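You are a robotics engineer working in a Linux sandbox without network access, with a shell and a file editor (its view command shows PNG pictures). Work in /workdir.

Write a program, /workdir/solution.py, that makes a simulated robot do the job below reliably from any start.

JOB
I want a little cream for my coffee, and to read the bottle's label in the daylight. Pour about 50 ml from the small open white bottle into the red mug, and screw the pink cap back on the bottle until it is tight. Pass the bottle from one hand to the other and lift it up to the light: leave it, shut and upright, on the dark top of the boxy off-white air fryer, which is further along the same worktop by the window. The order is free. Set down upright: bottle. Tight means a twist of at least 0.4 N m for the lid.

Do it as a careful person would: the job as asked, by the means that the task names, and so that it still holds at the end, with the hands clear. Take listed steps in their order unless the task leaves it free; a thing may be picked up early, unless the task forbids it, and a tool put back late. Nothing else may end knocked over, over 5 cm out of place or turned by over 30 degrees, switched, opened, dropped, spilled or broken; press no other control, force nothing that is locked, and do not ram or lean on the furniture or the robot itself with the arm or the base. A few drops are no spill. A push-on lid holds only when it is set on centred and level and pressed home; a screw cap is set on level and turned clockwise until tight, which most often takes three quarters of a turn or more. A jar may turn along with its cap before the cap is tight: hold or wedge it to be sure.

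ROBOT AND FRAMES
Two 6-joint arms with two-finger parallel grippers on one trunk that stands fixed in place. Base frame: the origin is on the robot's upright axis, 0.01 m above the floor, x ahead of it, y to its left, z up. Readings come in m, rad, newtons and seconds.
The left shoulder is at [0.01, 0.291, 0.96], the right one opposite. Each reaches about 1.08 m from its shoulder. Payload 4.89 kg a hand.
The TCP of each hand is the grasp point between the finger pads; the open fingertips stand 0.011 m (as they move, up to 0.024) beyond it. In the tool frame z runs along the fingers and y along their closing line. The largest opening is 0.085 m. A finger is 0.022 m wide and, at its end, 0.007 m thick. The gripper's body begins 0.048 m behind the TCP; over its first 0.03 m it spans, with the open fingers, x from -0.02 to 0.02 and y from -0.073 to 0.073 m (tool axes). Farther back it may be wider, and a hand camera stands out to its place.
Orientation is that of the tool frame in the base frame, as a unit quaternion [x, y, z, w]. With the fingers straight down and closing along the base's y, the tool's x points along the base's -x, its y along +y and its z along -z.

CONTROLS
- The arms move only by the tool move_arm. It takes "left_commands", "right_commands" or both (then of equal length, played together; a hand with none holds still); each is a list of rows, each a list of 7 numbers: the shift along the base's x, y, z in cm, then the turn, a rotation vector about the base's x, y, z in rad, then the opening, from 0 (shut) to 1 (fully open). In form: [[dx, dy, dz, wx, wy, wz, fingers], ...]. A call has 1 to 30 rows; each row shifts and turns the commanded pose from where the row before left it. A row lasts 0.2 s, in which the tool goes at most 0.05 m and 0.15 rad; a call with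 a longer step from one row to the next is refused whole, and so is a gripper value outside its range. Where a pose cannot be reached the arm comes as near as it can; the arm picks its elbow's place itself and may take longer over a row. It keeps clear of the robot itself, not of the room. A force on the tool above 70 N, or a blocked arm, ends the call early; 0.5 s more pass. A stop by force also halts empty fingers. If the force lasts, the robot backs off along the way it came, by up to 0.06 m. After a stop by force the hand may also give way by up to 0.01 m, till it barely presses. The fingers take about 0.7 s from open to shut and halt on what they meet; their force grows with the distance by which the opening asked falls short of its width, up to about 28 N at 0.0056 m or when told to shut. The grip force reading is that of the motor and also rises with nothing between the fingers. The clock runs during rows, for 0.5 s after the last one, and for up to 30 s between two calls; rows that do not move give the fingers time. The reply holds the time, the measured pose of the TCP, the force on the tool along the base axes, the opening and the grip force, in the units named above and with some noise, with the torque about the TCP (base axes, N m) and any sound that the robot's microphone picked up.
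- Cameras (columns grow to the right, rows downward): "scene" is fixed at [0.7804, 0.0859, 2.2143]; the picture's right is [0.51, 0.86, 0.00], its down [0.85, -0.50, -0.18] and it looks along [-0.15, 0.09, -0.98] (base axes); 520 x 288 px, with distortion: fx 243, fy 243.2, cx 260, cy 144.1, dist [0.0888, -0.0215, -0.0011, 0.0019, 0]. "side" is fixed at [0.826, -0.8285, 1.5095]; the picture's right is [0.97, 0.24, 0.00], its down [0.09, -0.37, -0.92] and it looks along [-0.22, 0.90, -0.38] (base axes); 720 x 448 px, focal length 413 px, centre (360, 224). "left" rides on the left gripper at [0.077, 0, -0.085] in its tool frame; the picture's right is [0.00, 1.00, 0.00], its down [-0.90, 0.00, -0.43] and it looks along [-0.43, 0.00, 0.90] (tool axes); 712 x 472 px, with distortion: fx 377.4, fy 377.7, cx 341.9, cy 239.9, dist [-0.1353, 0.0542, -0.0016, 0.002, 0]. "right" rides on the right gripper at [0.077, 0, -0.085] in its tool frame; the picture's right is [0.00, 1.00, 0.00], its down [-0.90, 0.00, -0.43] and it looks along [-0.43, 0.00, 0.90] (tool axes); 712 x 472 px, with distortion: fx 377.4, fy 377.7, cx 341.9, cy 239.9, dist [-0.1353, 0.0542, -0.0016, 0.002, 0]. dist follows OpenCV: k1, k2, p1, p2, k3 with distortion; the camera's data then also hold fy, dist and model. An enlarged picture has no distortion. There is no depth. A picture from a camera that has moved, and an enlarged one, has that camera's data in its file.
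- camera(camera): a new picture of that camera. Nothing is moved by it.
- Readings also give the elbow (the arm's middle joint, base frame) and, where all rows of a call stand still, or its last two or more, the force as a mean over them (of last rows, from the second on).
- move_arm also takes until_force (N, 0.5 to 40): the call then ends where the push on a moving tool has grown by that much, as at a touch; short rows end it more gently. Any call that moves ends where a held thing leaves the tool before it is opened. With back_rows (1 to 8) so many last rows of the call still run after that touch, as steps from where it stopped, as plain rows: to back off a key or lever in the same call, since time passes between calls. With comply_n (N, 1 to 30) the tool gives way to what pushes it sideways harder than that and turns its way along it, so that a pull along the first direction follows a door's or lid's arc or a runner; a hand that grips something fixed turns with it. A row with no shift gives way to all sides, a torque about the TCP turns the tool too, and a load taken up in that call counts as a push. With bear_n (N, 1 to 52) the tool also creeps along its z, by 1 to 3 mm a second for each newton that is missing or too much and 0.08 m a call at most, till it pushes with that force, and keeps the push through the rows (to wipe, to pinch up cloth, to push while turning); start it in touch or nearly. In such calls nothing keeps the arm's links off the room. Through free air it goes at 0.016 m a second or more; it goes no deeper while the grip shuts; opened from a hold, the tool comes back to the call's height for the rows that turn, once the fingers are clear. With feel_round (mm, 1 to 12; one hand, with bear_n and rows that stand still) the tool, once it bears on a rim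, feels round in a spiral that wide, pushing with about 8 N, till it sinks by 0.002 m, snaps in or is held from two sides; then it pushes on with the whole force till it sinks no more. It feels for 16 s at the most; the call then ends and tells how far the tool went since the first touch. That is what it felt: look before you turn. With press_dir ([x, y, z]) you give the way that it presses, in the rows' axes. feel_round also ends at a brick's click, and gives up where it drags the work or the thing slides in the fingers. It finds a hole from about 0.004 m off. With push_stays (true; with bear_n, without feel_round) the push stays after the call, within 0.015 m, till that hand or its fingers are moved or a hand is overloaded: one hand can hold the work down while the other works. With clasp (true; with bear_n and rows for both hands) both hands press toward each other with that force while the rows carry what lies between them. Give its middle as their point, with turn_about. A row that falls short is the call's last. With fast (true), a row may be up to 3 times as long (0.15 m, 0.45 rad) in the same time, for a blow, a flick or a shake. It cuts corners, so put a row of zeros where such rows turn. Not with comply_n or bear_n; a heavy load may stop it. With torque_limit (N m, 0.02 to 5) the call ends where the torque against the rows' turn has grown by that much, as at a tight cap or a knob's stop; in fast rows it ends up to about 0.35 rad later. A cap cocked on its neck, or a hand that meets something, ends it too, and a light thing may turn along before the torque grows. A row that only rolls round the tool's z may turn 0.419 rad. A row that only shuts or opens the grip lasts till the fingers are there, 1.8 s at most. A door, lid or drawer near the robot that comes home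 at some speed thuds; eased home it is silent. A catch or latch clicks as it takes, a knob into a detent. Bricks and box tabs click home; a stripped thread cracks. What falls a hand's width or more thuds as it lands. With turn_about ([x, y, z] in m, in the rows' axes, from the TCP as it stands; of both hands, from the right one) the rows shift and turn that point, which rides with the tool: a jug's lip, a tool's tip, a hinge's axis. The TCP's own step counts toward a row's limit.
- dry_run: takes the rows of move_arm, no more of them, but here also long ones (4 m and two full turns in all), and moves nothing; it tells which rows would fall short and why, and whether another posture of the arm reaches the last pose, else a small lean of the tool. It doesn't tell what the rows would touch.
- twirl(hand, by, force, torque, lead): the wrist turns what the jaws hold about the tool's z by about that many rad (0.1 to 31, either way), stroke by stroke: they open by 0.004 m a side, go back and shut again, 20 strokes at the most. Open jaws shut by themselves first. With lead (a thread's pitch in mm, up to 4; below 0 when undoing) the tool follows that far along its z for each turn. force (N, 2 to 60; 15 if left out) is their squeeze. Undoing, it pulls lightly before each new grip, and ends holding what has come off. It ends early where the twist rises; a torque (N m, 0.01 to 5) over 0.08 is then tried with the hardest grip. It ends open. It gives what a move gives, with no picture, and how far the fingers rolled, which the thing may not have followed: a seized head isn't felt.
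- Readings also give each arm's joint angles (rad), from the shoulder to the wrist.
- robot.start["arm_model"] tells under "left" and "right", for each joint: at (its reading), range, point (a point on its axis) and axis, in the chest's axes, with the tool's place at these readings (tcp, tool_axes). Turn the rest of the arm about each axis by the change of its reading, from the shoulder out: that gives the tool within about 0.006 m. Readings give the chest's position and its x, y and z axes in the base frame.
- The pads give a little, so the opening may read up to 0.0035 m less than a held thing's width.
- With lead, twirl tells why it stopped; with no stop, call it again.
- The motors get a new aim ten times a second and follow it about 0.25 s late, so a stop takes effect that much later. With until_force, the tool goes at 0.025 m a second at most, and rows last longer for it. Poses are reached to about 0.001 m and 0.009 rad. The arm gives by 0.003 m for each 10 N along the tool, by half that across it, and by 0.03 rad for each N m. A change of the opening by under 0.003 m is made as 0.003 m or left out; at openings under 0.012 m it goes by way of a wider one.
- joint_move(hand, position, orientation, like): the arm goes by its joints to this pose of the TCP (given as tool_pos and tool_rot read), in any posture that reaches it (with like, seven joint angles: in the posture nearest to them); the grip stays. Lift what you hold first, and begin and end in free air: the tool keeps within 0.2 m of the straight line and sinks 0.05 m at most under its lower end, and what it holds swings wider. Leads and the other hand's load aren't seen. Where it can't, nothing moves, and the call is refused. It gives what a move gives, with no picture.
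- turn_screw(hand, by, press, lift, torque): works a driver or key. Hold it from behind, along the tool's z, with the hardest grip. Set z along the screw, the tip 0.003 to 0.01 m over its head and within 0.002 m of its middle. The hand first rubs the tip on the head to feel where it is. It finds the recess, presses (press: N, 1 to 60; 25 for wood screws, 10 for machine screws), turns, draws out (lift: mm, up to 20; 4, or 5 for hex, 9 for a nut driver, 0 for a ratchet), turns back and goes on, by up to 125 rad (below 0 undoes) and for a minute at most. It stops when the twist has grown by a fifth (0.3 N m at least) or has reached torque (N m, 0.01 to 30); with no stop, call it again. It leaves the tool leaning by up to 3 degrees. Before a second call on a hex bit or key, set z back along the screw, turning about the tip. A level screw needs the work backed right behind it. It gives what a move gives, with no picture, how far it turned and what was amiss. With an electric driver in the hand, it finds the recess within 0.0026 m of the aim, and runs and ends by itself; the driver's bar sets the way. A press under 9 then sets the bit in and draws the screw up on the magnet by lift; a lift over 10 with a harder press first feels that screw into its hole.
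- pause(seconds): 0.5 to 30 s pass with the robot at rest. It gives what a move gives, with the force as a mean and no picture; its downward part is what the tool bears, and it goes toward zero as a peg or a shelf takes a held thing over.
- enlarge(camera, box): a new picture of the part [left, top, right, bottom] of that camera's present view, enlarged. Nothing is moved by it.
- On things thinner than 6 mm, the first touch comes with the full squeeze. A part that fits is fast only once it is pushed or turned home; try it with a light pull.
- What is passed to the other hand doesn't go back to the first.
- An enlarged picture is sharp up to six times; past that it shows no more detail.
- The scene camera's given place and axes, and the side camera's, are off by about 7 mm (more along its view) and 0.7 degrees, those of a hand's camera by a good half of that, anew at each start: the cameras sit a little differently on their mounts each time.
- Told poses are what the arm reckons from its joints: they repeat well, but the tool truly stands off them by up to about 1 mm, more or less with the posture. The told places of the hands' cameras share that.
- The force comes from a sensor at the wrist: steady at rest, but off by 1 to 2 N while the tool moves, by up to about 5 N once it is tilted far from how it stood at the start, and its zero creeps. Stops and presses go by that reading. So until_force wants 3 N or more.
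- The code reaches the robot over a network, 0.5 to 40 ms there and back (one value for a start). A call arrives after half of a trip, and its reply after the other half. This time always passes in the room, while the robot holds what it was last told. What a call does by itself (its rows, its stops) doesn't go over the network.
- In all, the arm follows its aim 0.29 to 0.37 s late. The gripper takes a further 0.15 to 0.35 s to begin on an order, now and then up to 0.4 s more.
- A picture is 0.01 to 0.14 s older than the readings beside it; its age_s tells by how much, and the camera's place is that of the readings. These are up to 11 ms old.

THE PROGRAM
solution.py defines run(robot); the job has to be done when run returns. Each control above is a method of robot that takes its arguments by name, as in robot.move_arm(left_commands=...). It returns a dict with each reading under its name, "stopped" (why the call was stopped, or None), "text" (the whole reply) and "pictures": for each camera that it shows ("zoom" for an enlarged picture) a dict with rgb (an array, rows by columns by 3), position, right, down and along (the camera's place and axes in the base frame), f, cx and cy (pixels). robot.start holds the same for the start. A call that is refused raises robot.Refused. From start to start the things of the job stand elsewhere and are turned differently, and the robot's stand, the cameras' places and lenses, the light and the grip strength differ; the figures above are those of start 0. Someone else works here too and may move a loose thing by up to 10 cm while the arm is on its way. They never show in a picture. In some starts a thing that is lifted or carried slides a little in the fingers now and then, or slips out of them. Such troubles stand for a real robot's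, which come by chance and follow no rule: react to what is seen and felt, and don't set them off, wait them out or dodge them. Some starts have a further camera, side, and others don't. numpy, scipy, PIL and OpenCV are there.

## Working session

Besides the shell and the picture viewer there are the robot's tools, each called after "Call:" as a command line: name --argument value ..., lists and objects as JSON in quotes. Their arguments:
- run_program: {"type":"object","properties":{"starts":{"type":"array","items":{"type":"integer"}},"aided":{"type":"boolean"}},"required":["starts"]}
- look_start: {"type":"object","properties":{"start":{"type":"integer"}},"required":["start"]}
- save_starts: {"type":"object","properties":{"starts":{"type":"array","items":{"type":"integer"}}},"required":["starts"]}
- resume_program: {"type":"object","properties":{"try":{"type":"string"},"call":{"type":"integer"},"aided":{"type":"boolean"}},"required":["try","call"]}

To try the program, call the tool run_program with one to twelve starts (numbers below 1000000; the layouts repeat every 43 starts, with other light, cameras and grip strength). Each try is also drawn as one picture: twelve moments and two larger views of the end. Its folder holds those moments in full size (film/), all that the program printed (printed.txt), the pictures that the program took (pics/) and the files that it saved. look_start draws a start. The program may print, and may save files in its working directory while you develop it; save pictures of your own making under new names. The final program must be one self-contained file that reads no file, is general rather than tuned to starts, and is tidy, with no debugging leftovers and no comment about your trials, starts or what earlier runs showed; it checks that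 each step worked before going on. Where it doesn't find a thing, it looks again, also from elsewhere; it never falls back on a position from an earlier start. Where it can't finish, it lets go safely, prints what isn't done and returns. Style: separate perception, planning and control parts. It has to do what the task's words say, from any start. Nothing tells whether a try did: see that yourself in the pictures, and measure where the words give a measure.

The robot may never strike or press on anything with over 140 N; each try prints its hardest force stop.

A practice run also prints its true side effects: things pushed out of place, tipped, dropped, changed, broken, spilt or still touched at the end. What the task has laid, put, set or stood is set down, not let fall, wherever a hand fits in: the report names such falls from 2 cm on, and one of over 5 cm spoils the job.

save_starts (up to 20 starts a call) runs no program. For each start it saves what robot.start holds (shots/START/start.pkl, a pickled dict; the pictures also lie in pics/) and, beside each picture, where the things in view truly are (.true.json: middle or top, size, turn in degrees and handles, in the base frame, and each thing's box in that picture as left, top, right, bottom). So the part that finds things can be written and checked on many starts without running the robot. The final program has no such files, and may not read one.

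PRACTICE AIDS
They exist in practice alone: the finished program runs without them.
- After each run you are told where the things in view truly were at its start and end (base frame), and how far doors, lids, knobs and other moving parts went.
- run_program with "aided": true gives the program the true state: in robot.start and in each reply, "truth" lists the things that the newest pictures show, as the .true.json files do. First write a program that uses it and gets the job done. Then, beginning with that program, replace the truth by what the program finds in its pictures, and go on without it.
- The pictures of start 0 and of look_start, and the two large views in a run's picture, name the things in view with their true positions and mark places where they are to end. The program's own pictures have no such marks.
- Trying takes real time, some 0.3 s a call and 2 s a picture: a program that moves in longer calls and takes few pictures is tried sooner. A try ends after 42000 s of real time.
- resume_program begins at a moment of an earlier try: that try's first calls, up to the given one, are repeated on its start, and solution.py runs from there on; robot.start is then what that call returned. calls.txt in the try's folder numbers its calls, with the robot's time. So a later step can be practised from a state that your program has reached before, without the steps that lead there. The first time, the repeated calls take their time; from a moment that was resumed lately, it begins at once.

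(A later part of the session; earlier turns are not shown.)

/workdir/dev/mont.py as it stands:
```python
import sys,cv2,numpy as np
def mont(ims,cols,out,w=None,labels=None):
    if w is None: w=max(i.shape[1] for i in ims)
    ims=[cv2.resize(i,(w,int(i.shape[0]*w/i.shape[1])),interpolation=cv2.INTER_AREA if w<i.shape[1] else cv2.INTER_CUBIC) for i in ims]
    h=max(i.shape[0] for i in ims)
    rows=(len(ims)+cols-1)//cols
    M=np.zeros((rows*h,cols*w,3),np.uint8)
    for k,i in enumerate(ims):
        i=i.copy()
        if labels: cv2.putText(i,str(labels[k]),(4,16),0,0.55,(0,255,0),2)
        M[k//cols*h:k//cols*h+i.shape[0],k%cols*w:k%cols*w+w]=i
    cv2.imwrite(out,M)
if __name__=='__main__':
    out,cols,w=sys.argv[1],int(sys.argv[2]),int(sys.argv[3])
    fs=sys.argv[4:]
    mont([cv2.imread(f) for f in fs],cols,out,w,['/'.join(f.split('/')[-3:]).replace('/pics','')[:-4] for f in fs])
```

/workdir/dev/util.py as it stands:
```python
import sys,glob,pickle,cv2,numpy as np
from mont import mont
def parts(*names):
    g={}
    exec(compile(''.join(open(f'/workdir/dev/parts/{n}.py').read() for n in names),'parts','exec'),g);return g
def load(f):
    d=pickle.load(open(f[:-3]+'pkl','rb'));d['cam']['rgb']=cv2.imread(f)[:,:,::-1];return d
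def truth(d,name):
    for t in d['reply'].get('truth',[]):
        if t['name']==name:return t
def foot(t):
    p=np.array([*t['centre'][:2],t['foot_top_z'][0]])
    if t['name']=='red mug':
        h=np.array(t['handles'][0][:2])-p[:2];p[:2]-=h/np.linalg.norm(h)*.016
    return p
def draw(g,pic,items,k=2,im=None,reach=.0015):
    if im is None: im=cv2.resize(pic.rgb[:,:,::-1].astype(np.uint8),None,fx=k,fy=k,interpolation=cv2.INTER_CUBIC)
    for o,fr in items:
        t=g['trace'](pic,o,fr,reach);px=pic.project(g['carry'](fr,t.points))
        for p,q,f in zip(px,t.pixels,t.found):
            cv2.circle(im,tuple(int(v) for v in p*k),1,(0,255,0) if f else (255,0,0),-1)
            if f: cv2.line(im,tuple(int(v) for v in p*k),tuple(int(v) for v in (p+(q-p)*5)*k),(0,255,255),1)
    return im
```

Call:
run_program --starts '[317187,387363,564512,58013,224535,251253,434817,784230,610013,25584,697181,857732]'

```text
start 317187: the program ran to its end; ended at 249 s after 182 calls; force stops 0; side effects: none; picture: runs/039_start317187/film.png
truly, at the start (base frame, m): cream bottle middle [0.74, -0.281, 0.978], turned 80.0 degrees; red mug middle [0.628, -0.326, 0.945], turned -32.0 degrees; air fryer middle [0.856, 0.223, 1.049], turned -97.0 degrees; air fryer timer dial middle [0.703, 0.183, 1.135], turned to 0.0 degrees (shut 0.0, open 270.0)
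truly, at the end (base frame, m): cream bottle middle [0.847, 0.221, 1.278], turned -112.0 degrees; red mug middle [0.628, -0.326, 0.945], turned -32.0 degrees; air fryer middle [0.856, 0.223, 1.049], turned -97.0 degrees; air fryer timer dial middle [0.703, 0.183, 1.135], turned to 0.0 degrees (shut 0.0, open 270.0); air fryer temperature dial middle [0.717, 0.299, 1.135], turned to 0.0 degrees (shut 0.0, open 270.0); air fryer basket middle [0.77, 0.234, 0.985], slid to 0.0 (shut 0.0, open 0.195); lid middle [0.847, 0.221, 1.352], turned -64.0 degrees
truly, parts that move: air fryer timer dial turns from 0 (shut) to 270 (open) degrees: 0 at the start, 0 to 0 on the way, 0 at the end; air fryer temperature dial turns from 0 (shut) to 270 (open) degrees: 0 at the start, 0 to 0 on the way, 0 at the end; can crusher ram slides from 0 (shut) to 100 (open) mm: 0 at the start, 0 to 0 on the way, 0 at the end; can crusher lever turns from 0 (shut) to 125 (open) degrees: 0 at the start, 0 to 0 on the way, 0 at the end; breakfast cupboard right door turns from 0 (shut) to 95 (open) degrees: 0 at the start, 0 to 0 on the way, 0 at the end; air fryer basket slides from 0 (shut) to 195 (open) mm: 0 at the start, 0 to 0 on the way, 0 at the end; sandwich press switch turns from -7 (shut) to 7 (open) degrees: -7 at the start, -7 to -7 on the way, -7 at the end; food box cupboard right door turns from 0 (shut) to 95 (open) degrees: 0 at the start, 0 to 0 on the way, 0 at the end
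Done: about 49 ml are in the mug, and the shut bottle stands on the air fryer.

start 387363: the program ran to its end; ended at 240 s after 176 calls; force stops 0; side effects: none; picture: runs/039_start387363/film.png
truly, at the start (base frame, m): cream bottle middle [0.74, -0.281, 0.985], turned 80.0 degrees; red mug middle [0.628, -0.326, 0.952], turned -32.0 degrees; air fryer middle [0.856, 0.223, 1.056], turned -97.0 degrees; air fryer timer dial middle [0.703, 0.183, 1.142], turned to 0.0 degrees (shut 0.0, open 270.0)
truly, at the end (base frame, m): cream bottle middle [0.843, 0.226, 1.285], turned -108.0 degrees; red mug middle [0.628, -0.326, 0.952], turned -32.0 degrees; air fryer middle [0.856, 0.223, 1.056], turned -97.0 degrees; air fryer timer dial middle [0.703, 0.183, 1.142], turned to 0.0 degrees (shut 0.0, open 270.0); air fryer temperature dial middle [0.717, 0.299, 1.142], turned to 0.0 degrees (shut 0.0, open 270.0); air fryer basket middle [0.77, 0.234, 0.992], slid to 0.0 (shut 0.0, open 0.195); lid middle [0.843, 0.226, 1.359], turned -60.0 degrees
truly, parts that move: air fryer timer dial turns from 0 (shut) to 270 (open) degrees: 0 at the start, 0 to 0 on the way, 0 at the end; air fryer temperature dial turns from 0 (shut) to 270 (open) degrees: 0 at the start, 0 to 0 on the way, 0 at the end; can crusher ram slides from 0 (shut) to 100 (open) mm: 0 at the start, 0 to 0 on the way, 0 at the end; can crusher lever turns from 0 (shut) to 125 (open) degrees: 0 at the start, 0 to 0 on the way, 0 at the end; breakfast cupboard right door turns from 0 (shut) to 95 (open) degrees: 0 at the start, 0 to 0 on the way, 0 at the end; air fryer basket slides from 0 (shut) to 195 (open) mm: 0 at the start, 0 to 0 on the way, 0 at the end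; sandwich press switch turns from -7 (shut) to 7 (open) degrees: -7 at the start, -7 to -7 on the way, -7 at the end; food box cupboard right door turns from 0 (shut) to 95 (open) degrees: 0 at the start, 0 to 0 on the way, 0 at the end
Done: about 49 ml are in the mug, and the shut bottle stands on the air fryer.

start 564512: the program ran to its end; ended at 243 s after 180 calls; force stops 0; side effects: none; picture: runs/039_start564512/film.png
truly, at the start (base frame, m): cream bottle middle [0.826, -0.274, 0.978], turned 79.0 degrees; red mug middle [0.798, -0.419, 0.945], turned -3.0 degrees; air fryer middle [0.898, 0.183, 1.049], turned -96.0 degrees
truly, at the end (base frame, m): cream bottle middle [0.888, 0.188, 1.278], turned 180.0 degrees; red mug middle [0.798, -0.419, 0.945], turned -3.0 degrees; air fryer middle [0.898, 0.183, 1.049], turned -96.0 degrees; air fryer temperature dial middle [0.758, 0.257, 1.135], turned to 0.0 degrees (shut 0.0, open 270.0); air fryer timer dial middle [0.745, 0.142, 1.135], turned to 0.0 degrees (shut 0.0, open 270.0); air fryer basket middle [0.812, 0.192, 0.985], slid to 0.0 (shut 0.0, open 0.195)
truly, parts that move: air fryer timer dial turns from 0 (shut) to 270 (open) degrees: 0 at the start, 0 to 0 on the way, 0 at the end; air fryer temperature dial turns from 0 (shut) to 270 (open) degrees: 0 at the start, 0 to 0 on the way, 0 at the end; can crusher ram slides from 0 (shut) to 100 (open) mm: 0 at the start, 0 to 0 on the way, 0 at the end; can crusher lever turns from 0 (shut) to 125 (open) degrees: 0 at the start, 0 to 0 on the way, 0 at the end; air fryer basket slides from 0 (shut) to 195 (open) mm: 0 at the start, 0 to 0 on the way, 0 at the end; sandwich press switch turns from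 -7 (shut) to 7 (open) degrees: -7 at the start, -7 to -7 on the way, -7 at the end; food box cupboard right door turns from 0 (shut) to 95 (open) degrees: 0 at the start, 0 to 0 on the way, 0 at the end; breakfast cupboard left door turns from 0 (shut) to 95 (open) degrees: 0 at the start, 0 to 0 on the way, 0 at the end
Done: about 46 ml are in the mug, and the shut bottle stands on the air fryer.

start 58013: the program ran to its end; ended at 348 s after 230 calls; force stops 0; side effects: none; picture: runs/039_start58013/film.png
truly, at the start (base frame, m): cream bottle middle [0.504, -0.773, 0.98], turned -109.0 degrees; red mug middle [0.284, -0.769, 0.948], turned -59.0 degrees; air fryer middle [0.85, -0.448, 1.052], turned -136.0 degrees
truly, at the end (base frame, m): cream bottle middle [0.847, -0.443, 1.281], turned -158.0 degrees; red mug middle [0.284, -0.769, 0.948], turned -59.0 degrees; air fryer middle [0.85, -0.448, 1.052], turned -136.0 degrees; air fryer timer dial middle [0.706, -0.382, 1.138], turned to 0.0 degrees (shut 0.0, open 270.0); air fryer temperature dial middle [0.79, -0.302, 1.138], turned to 0.0 degrees (shut 0.0, open 270.0); sugar bowl middle [0.541, -0.531, 0.927], turned -46.0 degrees; air fryer basket middle [0.79, -0.386, 0.988], slid to 0.0 (shut 0.0, open 0.195)
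truly, parts that move: air fryer timer dial turns from 0 (shut) to 270 (open) degrees: 0 at the start, 0 to 0 on the way, 0 at the end; air fryer temperature dial turns from 0 (shut) to 270 (open) degrees: 0 at the start, 0 to 0 on the way, 0 at the end; can crusher ram slides from 0 (shut) to 100 (open) mm: 0 at the start, 0 to 0 on the way, 0 at the end; air fryer basket slides from 0 (shut) to 195 (open) mm: 0 at the start, 0 to 0 on the way, 0 at the end; can crusher lever turns from 0 (shut) to 125 (open) degrees: 0 at the start, 0 to 0 on the way, 0 at the end; sandwich press switch turns from -7 (shut) to 7 (open) degrees: -7 at the start, -7 to -7 on the way, -7 at the end; food box cupboard right door turns from 0 (shut) to 95 (open) degrees: 0 at the start, 0 to 0 on the way, 0 at the end; sandwich press plate turns from 0 (shut) to 100 (open) degrees: -0 at the start, -0 to -0 on the way, -0 at the end
Done: about 54 ml are in the mug, and the shut bottle stands on the air fryer.

start 224535: the program ran to its end; ended at 246 s after 182 calls; force stops 0; side effects: none; picture: runs/039_start224535/film.png
truly, at the start (base frame, m): cream bottle middle [0.795, -0.172, 0.979], turned -175.0 degrees; red mug middle [0.679, -0.268, 0.946], turned -5.0 degrees; air fryer middle [0.872, 0.294, 1.05], turned -93.0 degrees
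truly, at the end (base frame, m): cream bottle middle [0.858, 0.296, 1.279], turned -18.0 degrees; red mug middle [0.679, -0.268, 0.946], turned -5.0 degrees; air fryer middle [0.872, 0.294, 1.05], turned -93.0 degrees; air fryer timer dial middle [0.722, 0.245, 1.136], turned to 0.0 degrees (shut 0.0, open 270.0); air fryer temperature dial middle [0.728, 0.361, 1.136], turned to 0.0 degrees (shut 0.0, open 270.0); air fryer basket middle [0.786, 0.299, 0.986], slid to 0.0 (shut 0.0, open 0.195); lid middle [0.858, 0.296, 1.353], turned -57.0 degrees; sugar bowl middle [0.701, 0.024, 0.925], turned -3.0 degrees
truly, parts that move: air fryer timer dial turns from 0 (shut) to 270 (open) degrees: 0 at the start, 0 to 0 on the way, 0 at the end; air fryer temperature dial turns from 0 (shut) to 270 (open) degrees: 0 at the start, 0 to 0 on the way, 0 at the end; can crusher ram slides from 0 (shut) to 100 (open) mm: 0 at the start, 0 to 0 on the way, 0 at the end; air fryer basket slides from 0 (shut) to 195 (open) mm: 0 at the start, 0 to 0 on the way, 0 at the end; can crusher lever turns from 0 (shut) to 125 (open) degrees: 0 at the start, 0 to 0 on the way, 0 at the end; sandwich press switch turns from -7 (shut) to 7 (open) degrees: -7 at the start, -7 to -7 on the way, -7 at the end; food box cupboard right door turns from 0 (shut) to 95 (open) degrees: 0 at the start, 0 to 0 on the way, 0 at the end; sandwich press plate turns from 0 (shut) to 100 (open) degrees: -0 at the start, -0 to -0 on the way, -0 at the end
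Done: about 52 ml are in the mug, and the shut bottle stands on the air fryer.

start 251253: the program ran to its end; ended at 254 s after 179 calls; force stops 0; side effects: none; picture: runs/039_start251253/film.png
truly, at the start (base frame, m): cream bottle middle [0.895, -0.172, 0.984], turned 122.0 degrees; red mug middle [0.722, -0.384, 0.952], turned 117.0 degrees; air fryer middle [0.879, 0.269, 1.056], turned -100.0 degrees
truly, at the end (base frame, m): cream bottle middle [0.874, 0.266, 1.285], turned -124.0 degrees; red mug middle [0.722, -0.384, 0.952], turned 117.0 degrees; air fryer middle [0.879, 0.269, 1.056], turned -100.0 degrees; air fryer basket middle [0.793, 0.283, 0.992], slid to 0.0 (shut 0.0, open 0.195); lid middle [0.874, 0.266, 1.359], turned -52.0 degrees
truly, parts that move: air fryer timer dial turns from 0 (shut) to 270 (open) degrees: 0 at the start, 0 to 0 on the way, 0 at the end; air fryer temperature dial turns from 0 (shut) to 270 (open) degrees: 0 at the start, 0 to 0 on the way, 0 at the end; can crusher ram slides from 0 (shut) to 100 (open) mm: 0 at the start, 0 to 0 on the way, 0 at the end; can crusher lever turns from 0 (shut) to 125 (open) degrees: 0 at the start, 0 to 0 on the way, 0 at the end; air fryer basket slides from 0 (shut) to 195 (open) mm: 0 at the start, 0 to 0 on the way, 0 at the end; sandwich press switch turns from -7 (shut) to 7 (open) degrees: -7 at the start, -7 to -7 on the way, -7 at the end; food box cupboard right door turns from 0 (shut) to 95 (open) degrees: 0 at the start, 0 to 0 on the way, 0 at the end; breakfast cupboard left door turns from 0 (shut) to 95 (open) degrees: 0 at the start, 0 to 0 on the way, 0 at the end
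Done: about 54 ml are in the mug, and the shut bottle stands on the air fryer.

start 434817: the program ran to its end; ended at 254 s after 177 calls; force stops 0; side effects: none; picture: runs/039_start434817/film.png
truly, at the start (base frame, m): cream bottle middle [0.876, -0.047, 0.975], turned -167.0 degrees; red mug middle [0.771, -0.229, 0.942], turned 89.0 degrees; air fryer middle [0.871, 0.448, 1.046], turned -84.0 degrees
truly, at the end (base frame, m): cream bottle middle [0.864, 0.443, 1.275], turned -44.0 degrees; red mug middle [0.771, -0.229, 0.942], turned 89.0 degrees; air fryer middle [0.871, 0.448, 1.046], turned -84.0 degrees; air fryer timer dial middle [0.73, 0.376, 1.132], turned to 0.0 degrees (shut 0.0, open 270.0); air fryer temperature dial middle [0.719, 0.491, 1.132], turned to 0.0 degrees (shut 0.0, open 270.0); sugar bowl middle [0.745, 0.154, 0.921], turned 6.0 degrees; air fryer basket middle [0.785, 0.44, 0.983], slid to 0.0 (shut 0.0, open 0.195)
truly, parts that move: air fryer timer dial turns from 0 (shut) to 270 (open) degrees: 0 at the start, 0 to 0 on the way, 0 at the end; air fryer temperature dial turns from 0 (shut) to 270 (open) degrees: 0 at the start, 0 to 0 on the way, 0 at the end; can crusher ram slides from 0 (shut) to 100 (open) mm: 0 at the start, 0 to 0 on the way, 0 at the end; can crusher lever turns from 0 (shut) to 125 (open) degrees: 0 at the start, 0 to 0 on the way, 0 at the end; air fryer basket slides from 0 (shut) to 195 (open) mm: 0 at the start, 0 to 0 on the way, 0 at the end; small yellow food box lid turns from 0 (shut) to 115 (open) degrees: -0 at the start, -0 to -0 on the way, -0 at the end; food box cupboard right door turns from 0 (shut) to 95 (open) degrees: 0 at the start, 0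 to 0 on the way, 0 at the end; sandwich press switch turns from -7 (shut) to 7 (open) degrees: -7 at the start, -7 to -7 on the way, -7 at the end
Done: about 48 ml are in the mug, and the shut bottle stands on the air fryer.

start 784230: the program ran to its end; ended at 257 s after 194 calls; force stops 0; side effects: none; picture: runs/039_start784230/film.png
truly, at the start (base frame, m): cream bottle middle [0.819, -0.142, 0.989], turned 119.0 degrees; red mug middle [0.693, -0.251, 0.956], turned -56.0 degrees; air fryer middle [0.849, 0.323, 1.06], turned -89.0 degrees; air fryer timer dial middle [0.702, 0.263, 1.146], turned to 0.0 degrees (shut 0.0, open 270.0)
truly, at the end (base frame, m): cream bottle middle [0.841, 0.319, 1.289], turned -82.0 degrees; red mug middle [0.693, -0.251, 0.956], turned -56.0 degrees; air fryer middle [0.849, 0.323, 1.06], turned -89.0 degrees; air fryer timer dial middle [0.702, 0.263, 1.146], turned to 0.0 degrees (shut 0.0, open 270.0); air fryer temperature dial middle [0.7, 0.379, 1.146], turned to 0.0 degrees (shut 0.0, open 270.0); air fryer basket middle [0.762, 0.322, 0.996], slid to 0.0 (shut 0.0, open 0.195); lid middle [0.841, 0.319, 1.363], turned -51.0 degrees; sugar bowl middle [0.699, 0.04, 0.935], turned 1.0 degrees
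truly, parts that move: air fryer timer dial turns from 0 (shut) to 270 (open) degrees: 0 at the start, 0 to 0 on the way, 0 at the end; air fryer temperature dial turns from 0 (shut) to 270 (open) degrees: 0 at the start, 0 to 0 on the way, 0 at the end; air fryer basket slides from 0 (shut) to 195 (open) mm: 0 at the start, 0 to 0 on the way, 0 at the end; can crusher ram slides from 0 (shut) to 100 (open) mm: 0 at the start, 0 to 0 on the way, 0 at the end; can crusher lever turns from 0 (shut) to 125 (open) degrees: 0 at the start, 0 to 0 on the way, 0 at the end; sandwich press switch turns from -7 (shut) to 7 (open) degrees: -7 at the start, -7 to -7 on the way, -7 at the end; food box cupboard right door turns from 0 (shut) to 95 (open) degrees: 0 at the start, 0 to 0 on the way, 0 at the end; breakfast cupboard left door turns from 0 (shut) to 95 (open) degrees: 0 at the start, 0 to 0 on the way, 0 at the end
Done: about 51 ml are in the mug, and the shut bottle stands on the air fryer.

start 610013: the program ran to its end; ended at 234 s after 170 calls; force stops 0; side effects: none; picture: runs/039_start610013/film.png
truly, at the start (base frame, m): cream bottle middle [0.765, -0.281, 0.982], turned 64.0 degrees; red mug middle [0.616, -0.37, 0.949], turned -72.0 degrees; air fryer middle [0.85, 0.193, 1.053], turned -95.0 degrees; air fryer timer dial middle [0.698, 0.149, 1.139], turned to 0.0 degrees (shut 0.0, open 270.0)
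truly, at the end (base frame, m): cream bottle middle [0.848, 0.198, 1.282], turned -153.0 degrees; red mug middle [0.616, -0.37, 0.949], turned -72.0 degrees; air fryer middle [0.85, 0.193, 1.053], turned -95.0 degrees; air fryer temperature dial middle [0.708, 0.264, 1.139], turned to 0.0 degrees (shut 0.0, open 270.0); air fryer timer dial middle [0.698, 0.149, 1.139], turned to 0.0 degrees (shut 0.0, open 270.0); air fryer basket middle [0.763, 0.201, 0.989], slid to 0.0 (shut 0.0, open 0.195); lid middle [0.848, 0.198, 1.356], turned -56.0 degrees; sandwich press switch middle [0.735, 0.435, 0.931], turned to -7.0 degrees (shut -7.0, open 7.0)
truly, parts that move: air fryer timer dial turns from 0 (shut) to 270 (open) degrees: 0 at the start, 0 to 0 on the way, 0 at the end; air fryer temperature dial turns from 0 (shut) to 270 (open) degrees: 0 at the start, 0 to 0 on the way, 0 at the end; can crusher ram slides from 0 (shut) to 100 (open) mm: 0 at the start, 0 to 0 on the way, 0 at the end; breakfast cupboard right door turns from 0 (shut) to 95 (open) degrees: 0 at the start, 0 to 0 on the way, 0 at the end; can crusher lever turns from 0 (shut) to 125 (open) degrees: 0 at the start, 0 to 0 on the way, 0 at the end; air fryer basket slides from 0 (shut) to 195 (open) mm: 0 at the start, 0 to 0 on the way, 0 at the end; sandwich press switch turns from -7 (shut) to 7 (open) degrees: -7 at the start, -7 to -7 on the way, -7 at the end; food box cupboard right door turns from 0 (shut) to 95 (open) degrees: 0 at the start, 0 to 0 on the way, 0 at the end
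Done: about 46 ml are in the mug, and the shut bottle stands on the air fryer.

start 25584: the program ran to its end; ended at 255 s after 183 calls; force stops 0; side effects: none; picture: runs/039_start25584/film.png
truly, at the start (base frame, m): cream bottle middle [0.802, -0.064, 0.978], turned -96.0 degrees; red mug middle [0.848, -0.192, 0.945], turned -4.0 degrees; air fryer middle [0.807, 0.433, 1.049], turned -84.0 degrees
truly, at the end (base frame, m): cream bottle middle [0.8, 0.428, 1.278], turned 16.0 degrees; red mug middle [0.848, -0.192, 0.945], turned -4.0 degrees; air fryer middle [0.807, 0.433, 1.049], turned -84.0 degrees; air fryer timer dial middle [0.666, 0.36, 1.135], turned to 0.0 degrees (shut 0.0, open 270.0); air fryer temperature dial middle [0.654, 0.475, 1.135], turned to 0.0 degrees (shut 0.0, open 270.0); sugar bowl middle [0.682, 0.138, 0.924], turned 6.0 degrees; air fryer basket middle [0.721, 0.424, 0.986], slid to 0.0 (shut 0.0, open 0.195); lid middle [0.8, 0.428, 1.353], turned -48.0 degrees
truly, parts that move: air fryer timer dial turns from 0 (shut) to 270 (open) degrees: 0 at the start, 0 to 0 on the way, 0 at the end; air fryer temperature dial turns from 0 (shut) to 270 (open) degrees: 0 at the start, 0 to 0 on the way, 0 at the end; air fryer basket slides from 0 (shut) to 195 (open) mm: 0 at the start, 0 to 0 on the way, 0 at the end; can crusher ram slides from 0 (shut) to 100 (open) mm: 0 at the start, 0 to 0 on the way, 0 at the end; can crusher lever turns from 0 (shut) to 125 (open) degrees: 0 at the start, 0 to 0 on the way, 0 at the end; small yellow food box lid turns from 0 (shut) to 115 (open) degrees: -0 at the start, -0 to -0 on the way, -0 at the end; food box cupboard right door turns from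 0 (shut) to 95 (open) degrees: 0 at the start, 0 to 0 on the way, 0 at the end; breakfast cupboard left door turns from 0 (shut) to 95 (open) degrees: 0 at the start, 0 to 0 on the way, 0 at the end
Done: about 50 ml are in the mug, and the shut bottle stands on the air fryer.

start 697181: the program ran to its end; ended at 242 s after 179 calls; force stops 0; side effects: none; picture: runs/039_start697181/film.png
truly, at the start (base frame, m): cream bottle middle [0.821, -0.191, 0.986], turned 83.0 degrees; red mug middle [0.734, -0.367, 0.953], turned -63.0 degrees; air fryer middle [0.905, 0.254, 1.057], turned -96.0 degrees
truly, at the end (base frame, m): cream bottle middle [0.895, 0.254, 1.286], turned -170.0 degrees; red mug middle [0.734, -0.367, 0.953], turned -63.0 degrees; air fryer middle [0.905, 0.254, 1.057], turned -96.0 degrees; air fryer timer dial middle [0.752, 0.212, 1.143], turned to 0.0 degrees (shut 0.0, open 270.0); air fryer temperature dial middle [0.765, 0.327, 1.143], turned to 0.0 degrees (shut 0.0, open 270.0); air fryer basket middle [0.819, 0.263, 0.993], slid to 0.0 (shut 0.0, open 0.195)
truly, parts that move: air fryer timer dial turns from 0 (shut) to 270 (open) degrees: 0 at the start, 0 to 0 on the way, 0 at the end; air fryer temperature dial turns from 0 (shut) to 270 (open) degrees: 0 at the start, 0 to 0 on the way, 0 at the end; can crusher ram slides from 0 (shut) to 100 (open) mm: 0 at the start, 0 to 0 on the way, 0 at the end; can crusher lever turns from 0 (shut) to 125 (open) degrees: 0 at the start, 0 to 0 on the way, 0 at the end; air fryer basket slides from 0 (shut) to 195 (open) mm: 0 at the start, 0 to 0 on the way, 0 at the end; sandwich press switch turns from -7 (shut) to 7 (open) degrees: -7 at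 the start, -7 to -7 on the way, -7 at the end; food box cupboard right door turns from 0 (shut) to 95 (open) degrees: 0 at the start, 0 to 0 on the way, 0 at the end; breakfast cupboard left door turns from 0 (shut) to 95 (open) degrees: 0 at the start, 0 to 0 on the way, 0 at the end
Done: about 52 ml are in the mug, and the shut bottle stands on the air fryer.

start 857732: the program ran to its end; ended at 254 s after 186 calls; force stops 0; side effects: none; picture: runs/039_start857732/film.png
truly, at the start (base frame, m): cream bottle middle [0.853, -0.213, 0.974], turned 114.0 degrees; red mug middle [0.738, -0.434, 0.941], turned 115.0 degrees; air fryer middle [0.88, 0.218, 1.045], turned -95.0 degrees; air fryer timer dial middle [0.728, 0.172, 1.131], turned to 0.0 degrees (shut 0.0, open 270.0)
truly, at the end (base frame, m): cream bottle middle [0.869, 0.217, 1.274], turned -148.0 degrees; red mug middle [0.738, -0.434, 0.941], turned 115.0 degrees; air fryer middle [0.88, 0.218, 1.045], turned -95.0 degrees; air fryer timer dial middle [0.728, 0.172, 1.131], turned to 0.0 degrees (shut 0.0, open 270.0); air fryer basket middle [0.794, 0.225, 0.982], slid to 0.0 (shut 0.0, open 0.195); lid middle [0.869, 0.217, 1.349], turned -62.0 degrees
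truly, parts that move: air fryer timer dial turns from 0 (shut) to 270 (open) degrees: 0 at the start, 0 to 0 on the way, 0 at the end; air fryer temperature dial turns from 0 (shut) to 270 (open) degrees: 0 at the start, 0 to 0 on the way, 0 at the end; can crusher ram slides from 0 (shut) to 100 (open) mm: 0 at the start, 0 to 0 on the way, 0 at the end; can crusher lever turns from 0 (shut) to 125 (open) degrees: 0 at the start, 0 to 0 on the way, 0 at the end; air fryer basket slides from 0 (shut) to 195 (open) mm: 0 at the start, 0 to 0 on the way, 0 at the end; sandwich press switch turns from -7 (shut) to 7 (open) degrees: -7 at the start, -7 to -7 on the way, -7 at the end; food box cupboard right door turns from 0 (shut) to 95 (open) degrees: 0 at the start, 0 to 0 on the way, 0 at the end; breakfast cupboard left door turns from 0 (shut) to 95 (open) degrees: 0 at the start, 0 to 0 on the way, 0 at the end
Done: about 55 ml are in the mug, and the shut bottle stands on the air fryer.
```

```bash
cd /workdir && cmp solution.py dev/bak/solution_039.py && echo same && ls -d runs/039_* && for s in 564512 58013 434817 697181; do ls runs/039_start$s/film | tail -4; done; wc -l solution.py
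```

```text
same
runs/039_start224535
runs/039_start251253
runs/039_start25584
runs/039_start317187
runs/039_start387363
runs/039_start434817
runs/039_start564512
runs/039_start58013
runs/039_start610013
runs/039_start697181
runs/039_start784230
runs/039_start857732
08_155s.png
09_183s.png
10_216s.png
11_243s.png
08_201s.png
09_240s.png
10_300s.png
11_348s.png
08_154s.png
09_183s.png
10_217s.png
11_254s.png
08_151s.png
09_179s.png
10_213s.png
11_242s.png
1793 solution.py
```

```bash
cd /workdir && for d in runs/039_start*/; do echo "$d jm=$(grep -c joint_move $d/calls.txt) enl=$(grep -c enlarge $d/calls.txt) calls=$(wc -l < $d/calls.txt)"; cat $d/printed.txt | head -20; done
```

```text
runs/039_start224535/ jm=3 enl=4 calls=182
Done: about 52 ml are in the mug, and the shut bottle stands on the air fryer.
runs/039_start251253/ jm=3 enl=4 calls=179
Done: about 54 ml are in the mug, and the shut bottle stands on the air fryer.
runs/039_start25584/ jm=3 enl=4 calls=183
Done: about 50 ml are in the mug, and the shut bottle stands on the air fryer.
runs/039_start317187/ jm=3 enl=4 calls=182
Done: about 49 ml are in the mug, and the shut bottle stands on the air fryer.
runs/039_start387363/ jm=3 enl=4 calls=176
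Done: about 49 ml are in the mug, and the shut bottle stands on the air fryer.
runs/039_start434817/ jm=3 enl=4 calls=177
Done: about 48 ml are in the mug, and the shut bottle stands on the air fryer.
runs/039_start564512/ jm=3 enl=4 calls=180
Done: about 46 ml are in the mug, and the shut bottle stands on the air fryer.
runs/039_start58013/ jm=5 enl=4 calls=230
Done: about 54 ml are in the mug, and the shut bottle stands on the air fryer.
runs/039_start610013/ jm=3 enl=4 calls=170
Done: about 46 ml are in the mug, and the shut bottle stands on the air fryer.
runs/039_start697181/ jm=3 enl=4 calls=179
Done: about 52 ml are in the mug, and the shut bottle stands on the air fryer.
runs/039_start784230/ jm=3 enl=4 calls=194
Done: about 51 ml are in the mug, and the shut bottle stands on the air fryer.
runs/039_start857732/ jm=3 enl=4 calls=186
Done: about 55 ml are in the mug, and the shut bottle stands on the air fryer.
```

```bash
cd /workdir && python3 dev/mont.py /tmp/b.png 2 640 $(for s in 564512 58013 434817 697181; do ls runs/039_start$s/film/11_*.png; done) && ls runs/039_start564512 && (time OMP_NUM_THREADS=1 python3 dev/final_level.py runs/039_*)
```

```text
calls.txt
film
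film.png
pics
printed.txt
solution.py
039_start25584 0 0 0 0 0 0 0 0 0 0 0 8 22 33 38 42 44 45 50 50 50 50
039_start564512 0 1 1 0 0 0 0 1 1 1 0 12 27 30 34 46 47 46 46
039_start697181 0 0 0 0 0 0 0 0 0 0 0 11 20 29 37 43 46 51 52 52 51
039_start224535 0 0 0 0 0 0 0 0 0 0 0 12 22 30 38 40 46 47 50 52 52 54
039_start434817 0 0 0 0 0 0 0 0 0 0 0 11 20 36 42 45 48 48 48 48
039_start610013 0 1 1 1 1 1 1 1 1 1 0 17 18 29 45 46 46 46
039_start251253 1 1 1 1 0 1 1 1 1 1 4 15 24 33 40 40 46 49 55 54 55
039_start387363 2 2 2 2 2 2 2 1 2 2 0 11 25 33 40 40 46 49 49 49
039_start784230 0 1 1 1 1 1 0 1 1 1 0 13 24 34 42 42 43 46 48 52 51 52 51
real	0m18.653s
user	0m33.628s
sys	0m2.439s
```

View /tmp/b.png

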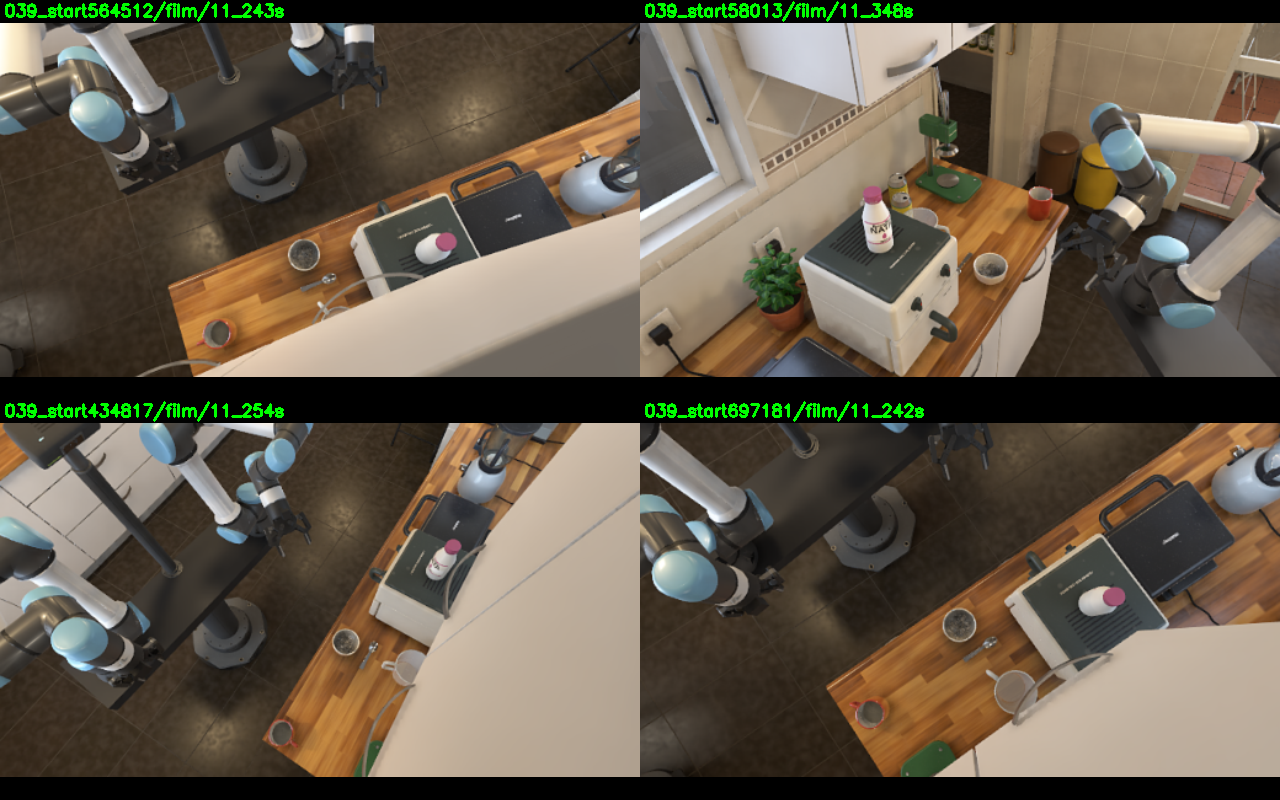

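View /tmp/a.png

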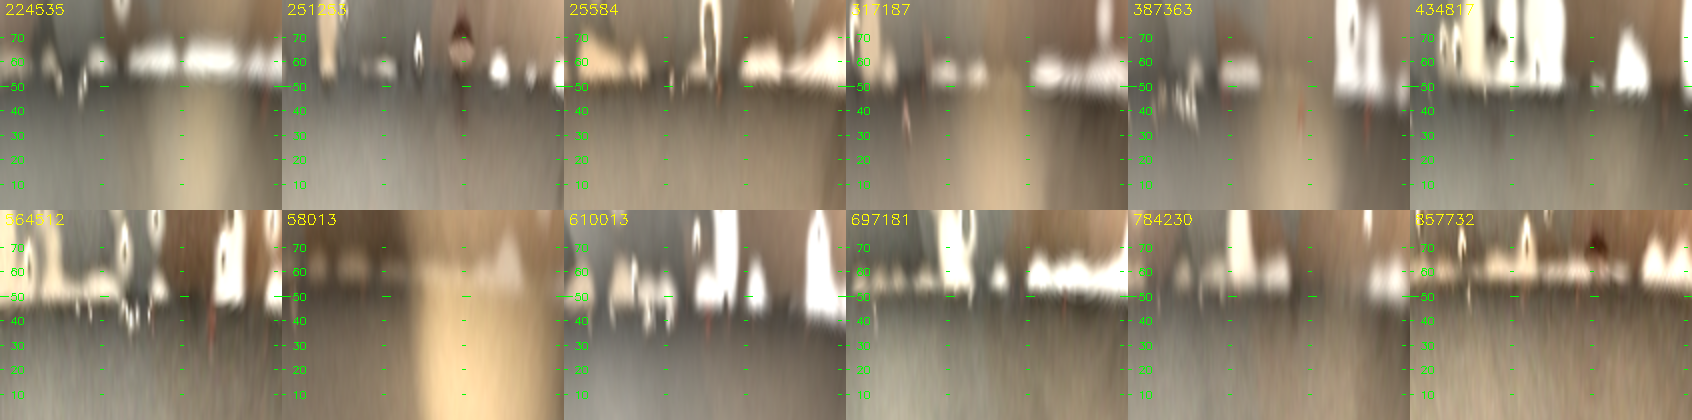

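```bash
cd /workdir && python3 -m py_compile solution.py && grep -nE "^import|^from" solution.py; echo ---; grep -nE "open\(|imwrite|imread|\.save\(|pickle|truth|debug|dbg|DBG|TODO|np\.load" solution.py; echo ---; grep -nEi "trial|earlier run|start [0-9]|layout|practice|tried" solution.py; echo ---; grep -n "print(" solution.py; echo ---; grep -nE "^# (-|=)|^# [A-Z]+$" solution.py | head -20; sed -n 1,25p solution.py; cmp solution.py runs/039_start58013/solution.py && echo "identical to the version tried"
```

```text
7:import copy
8:from collections import namedtuple
10:import cv2
11:import numpy as np
12:from scipy import ndimage
13:from scipy.spatial import cKDTree
14:from scipy.spatial.transform import Rotation
---
1091:    def open(self, gap=FULL_GAP):
1361:            hand.open(self.gap)
1388:        hand.open(gap)
1421:                self.free.open()
1578:        self.hand.open(CAP_GAP)
1689:        hand.open(CAP_GAP)
1701:        hand.open(CAP_GAP)
---
372:    """The few most promising of some guessed poses, each tried with all the shifts."""
842:        """The best side grasp; each failure counts against the direction that it was tried from."""
---
1783:        print(f"While letting go, {trouble}.")
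1790:        print(f"Done: about {job.pouring.poured:.0f} ml are in the mug, and the shut bottle stands on the air fryer.")
1792:        print(f"Stopped because {trouble}. Not done: {', '.join(step.name for step in job.steps)}.")
---
16:# ======================================================================================
18:# ======================================================================================
116:# ======================================================================================
118:# ======================================================================================
547:# ======================================================================================
549:# ======================================================================================
966:# ======================================================================================
968:# ======================================================================================
"""Pour 50 ml of cream into the mug, pass the bottle to the other hand, screw its cap on and
stand it on the air fryer.

The file has four parts: geometry, perception, planning and control. Poses are 4 x 4 matrices
in the base frame; a thing's own frame has its origin in the middle of its foot and z up.
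"""
import copy
from collections import namedtuple

import cv2
import numpy as np
from scipy import ndimage
from scipy.spatial import cKDTree
from scipy.spatial.transform import Rotation

# ======================================================================================
# Geometry
# ======================================================================================

UP = np.array([0.0, 0.0, 1.0])
DEG = np.pi / 180

# Sizes of the things in m; a profile lists (height, radius).
BOTTLE_HEIGHT, BOTTLE_RADIUS, NECK_RADIUS, HEEL_ROUNDING = 0.158, 0.030, 0.016, 0.005
BOTTLE_PROFILE = ((0.0, 0.025), (0.006, BOTTLE_RADIUS), (0.0925, BOTTLE_RADIUS),
identical to the version tried
```

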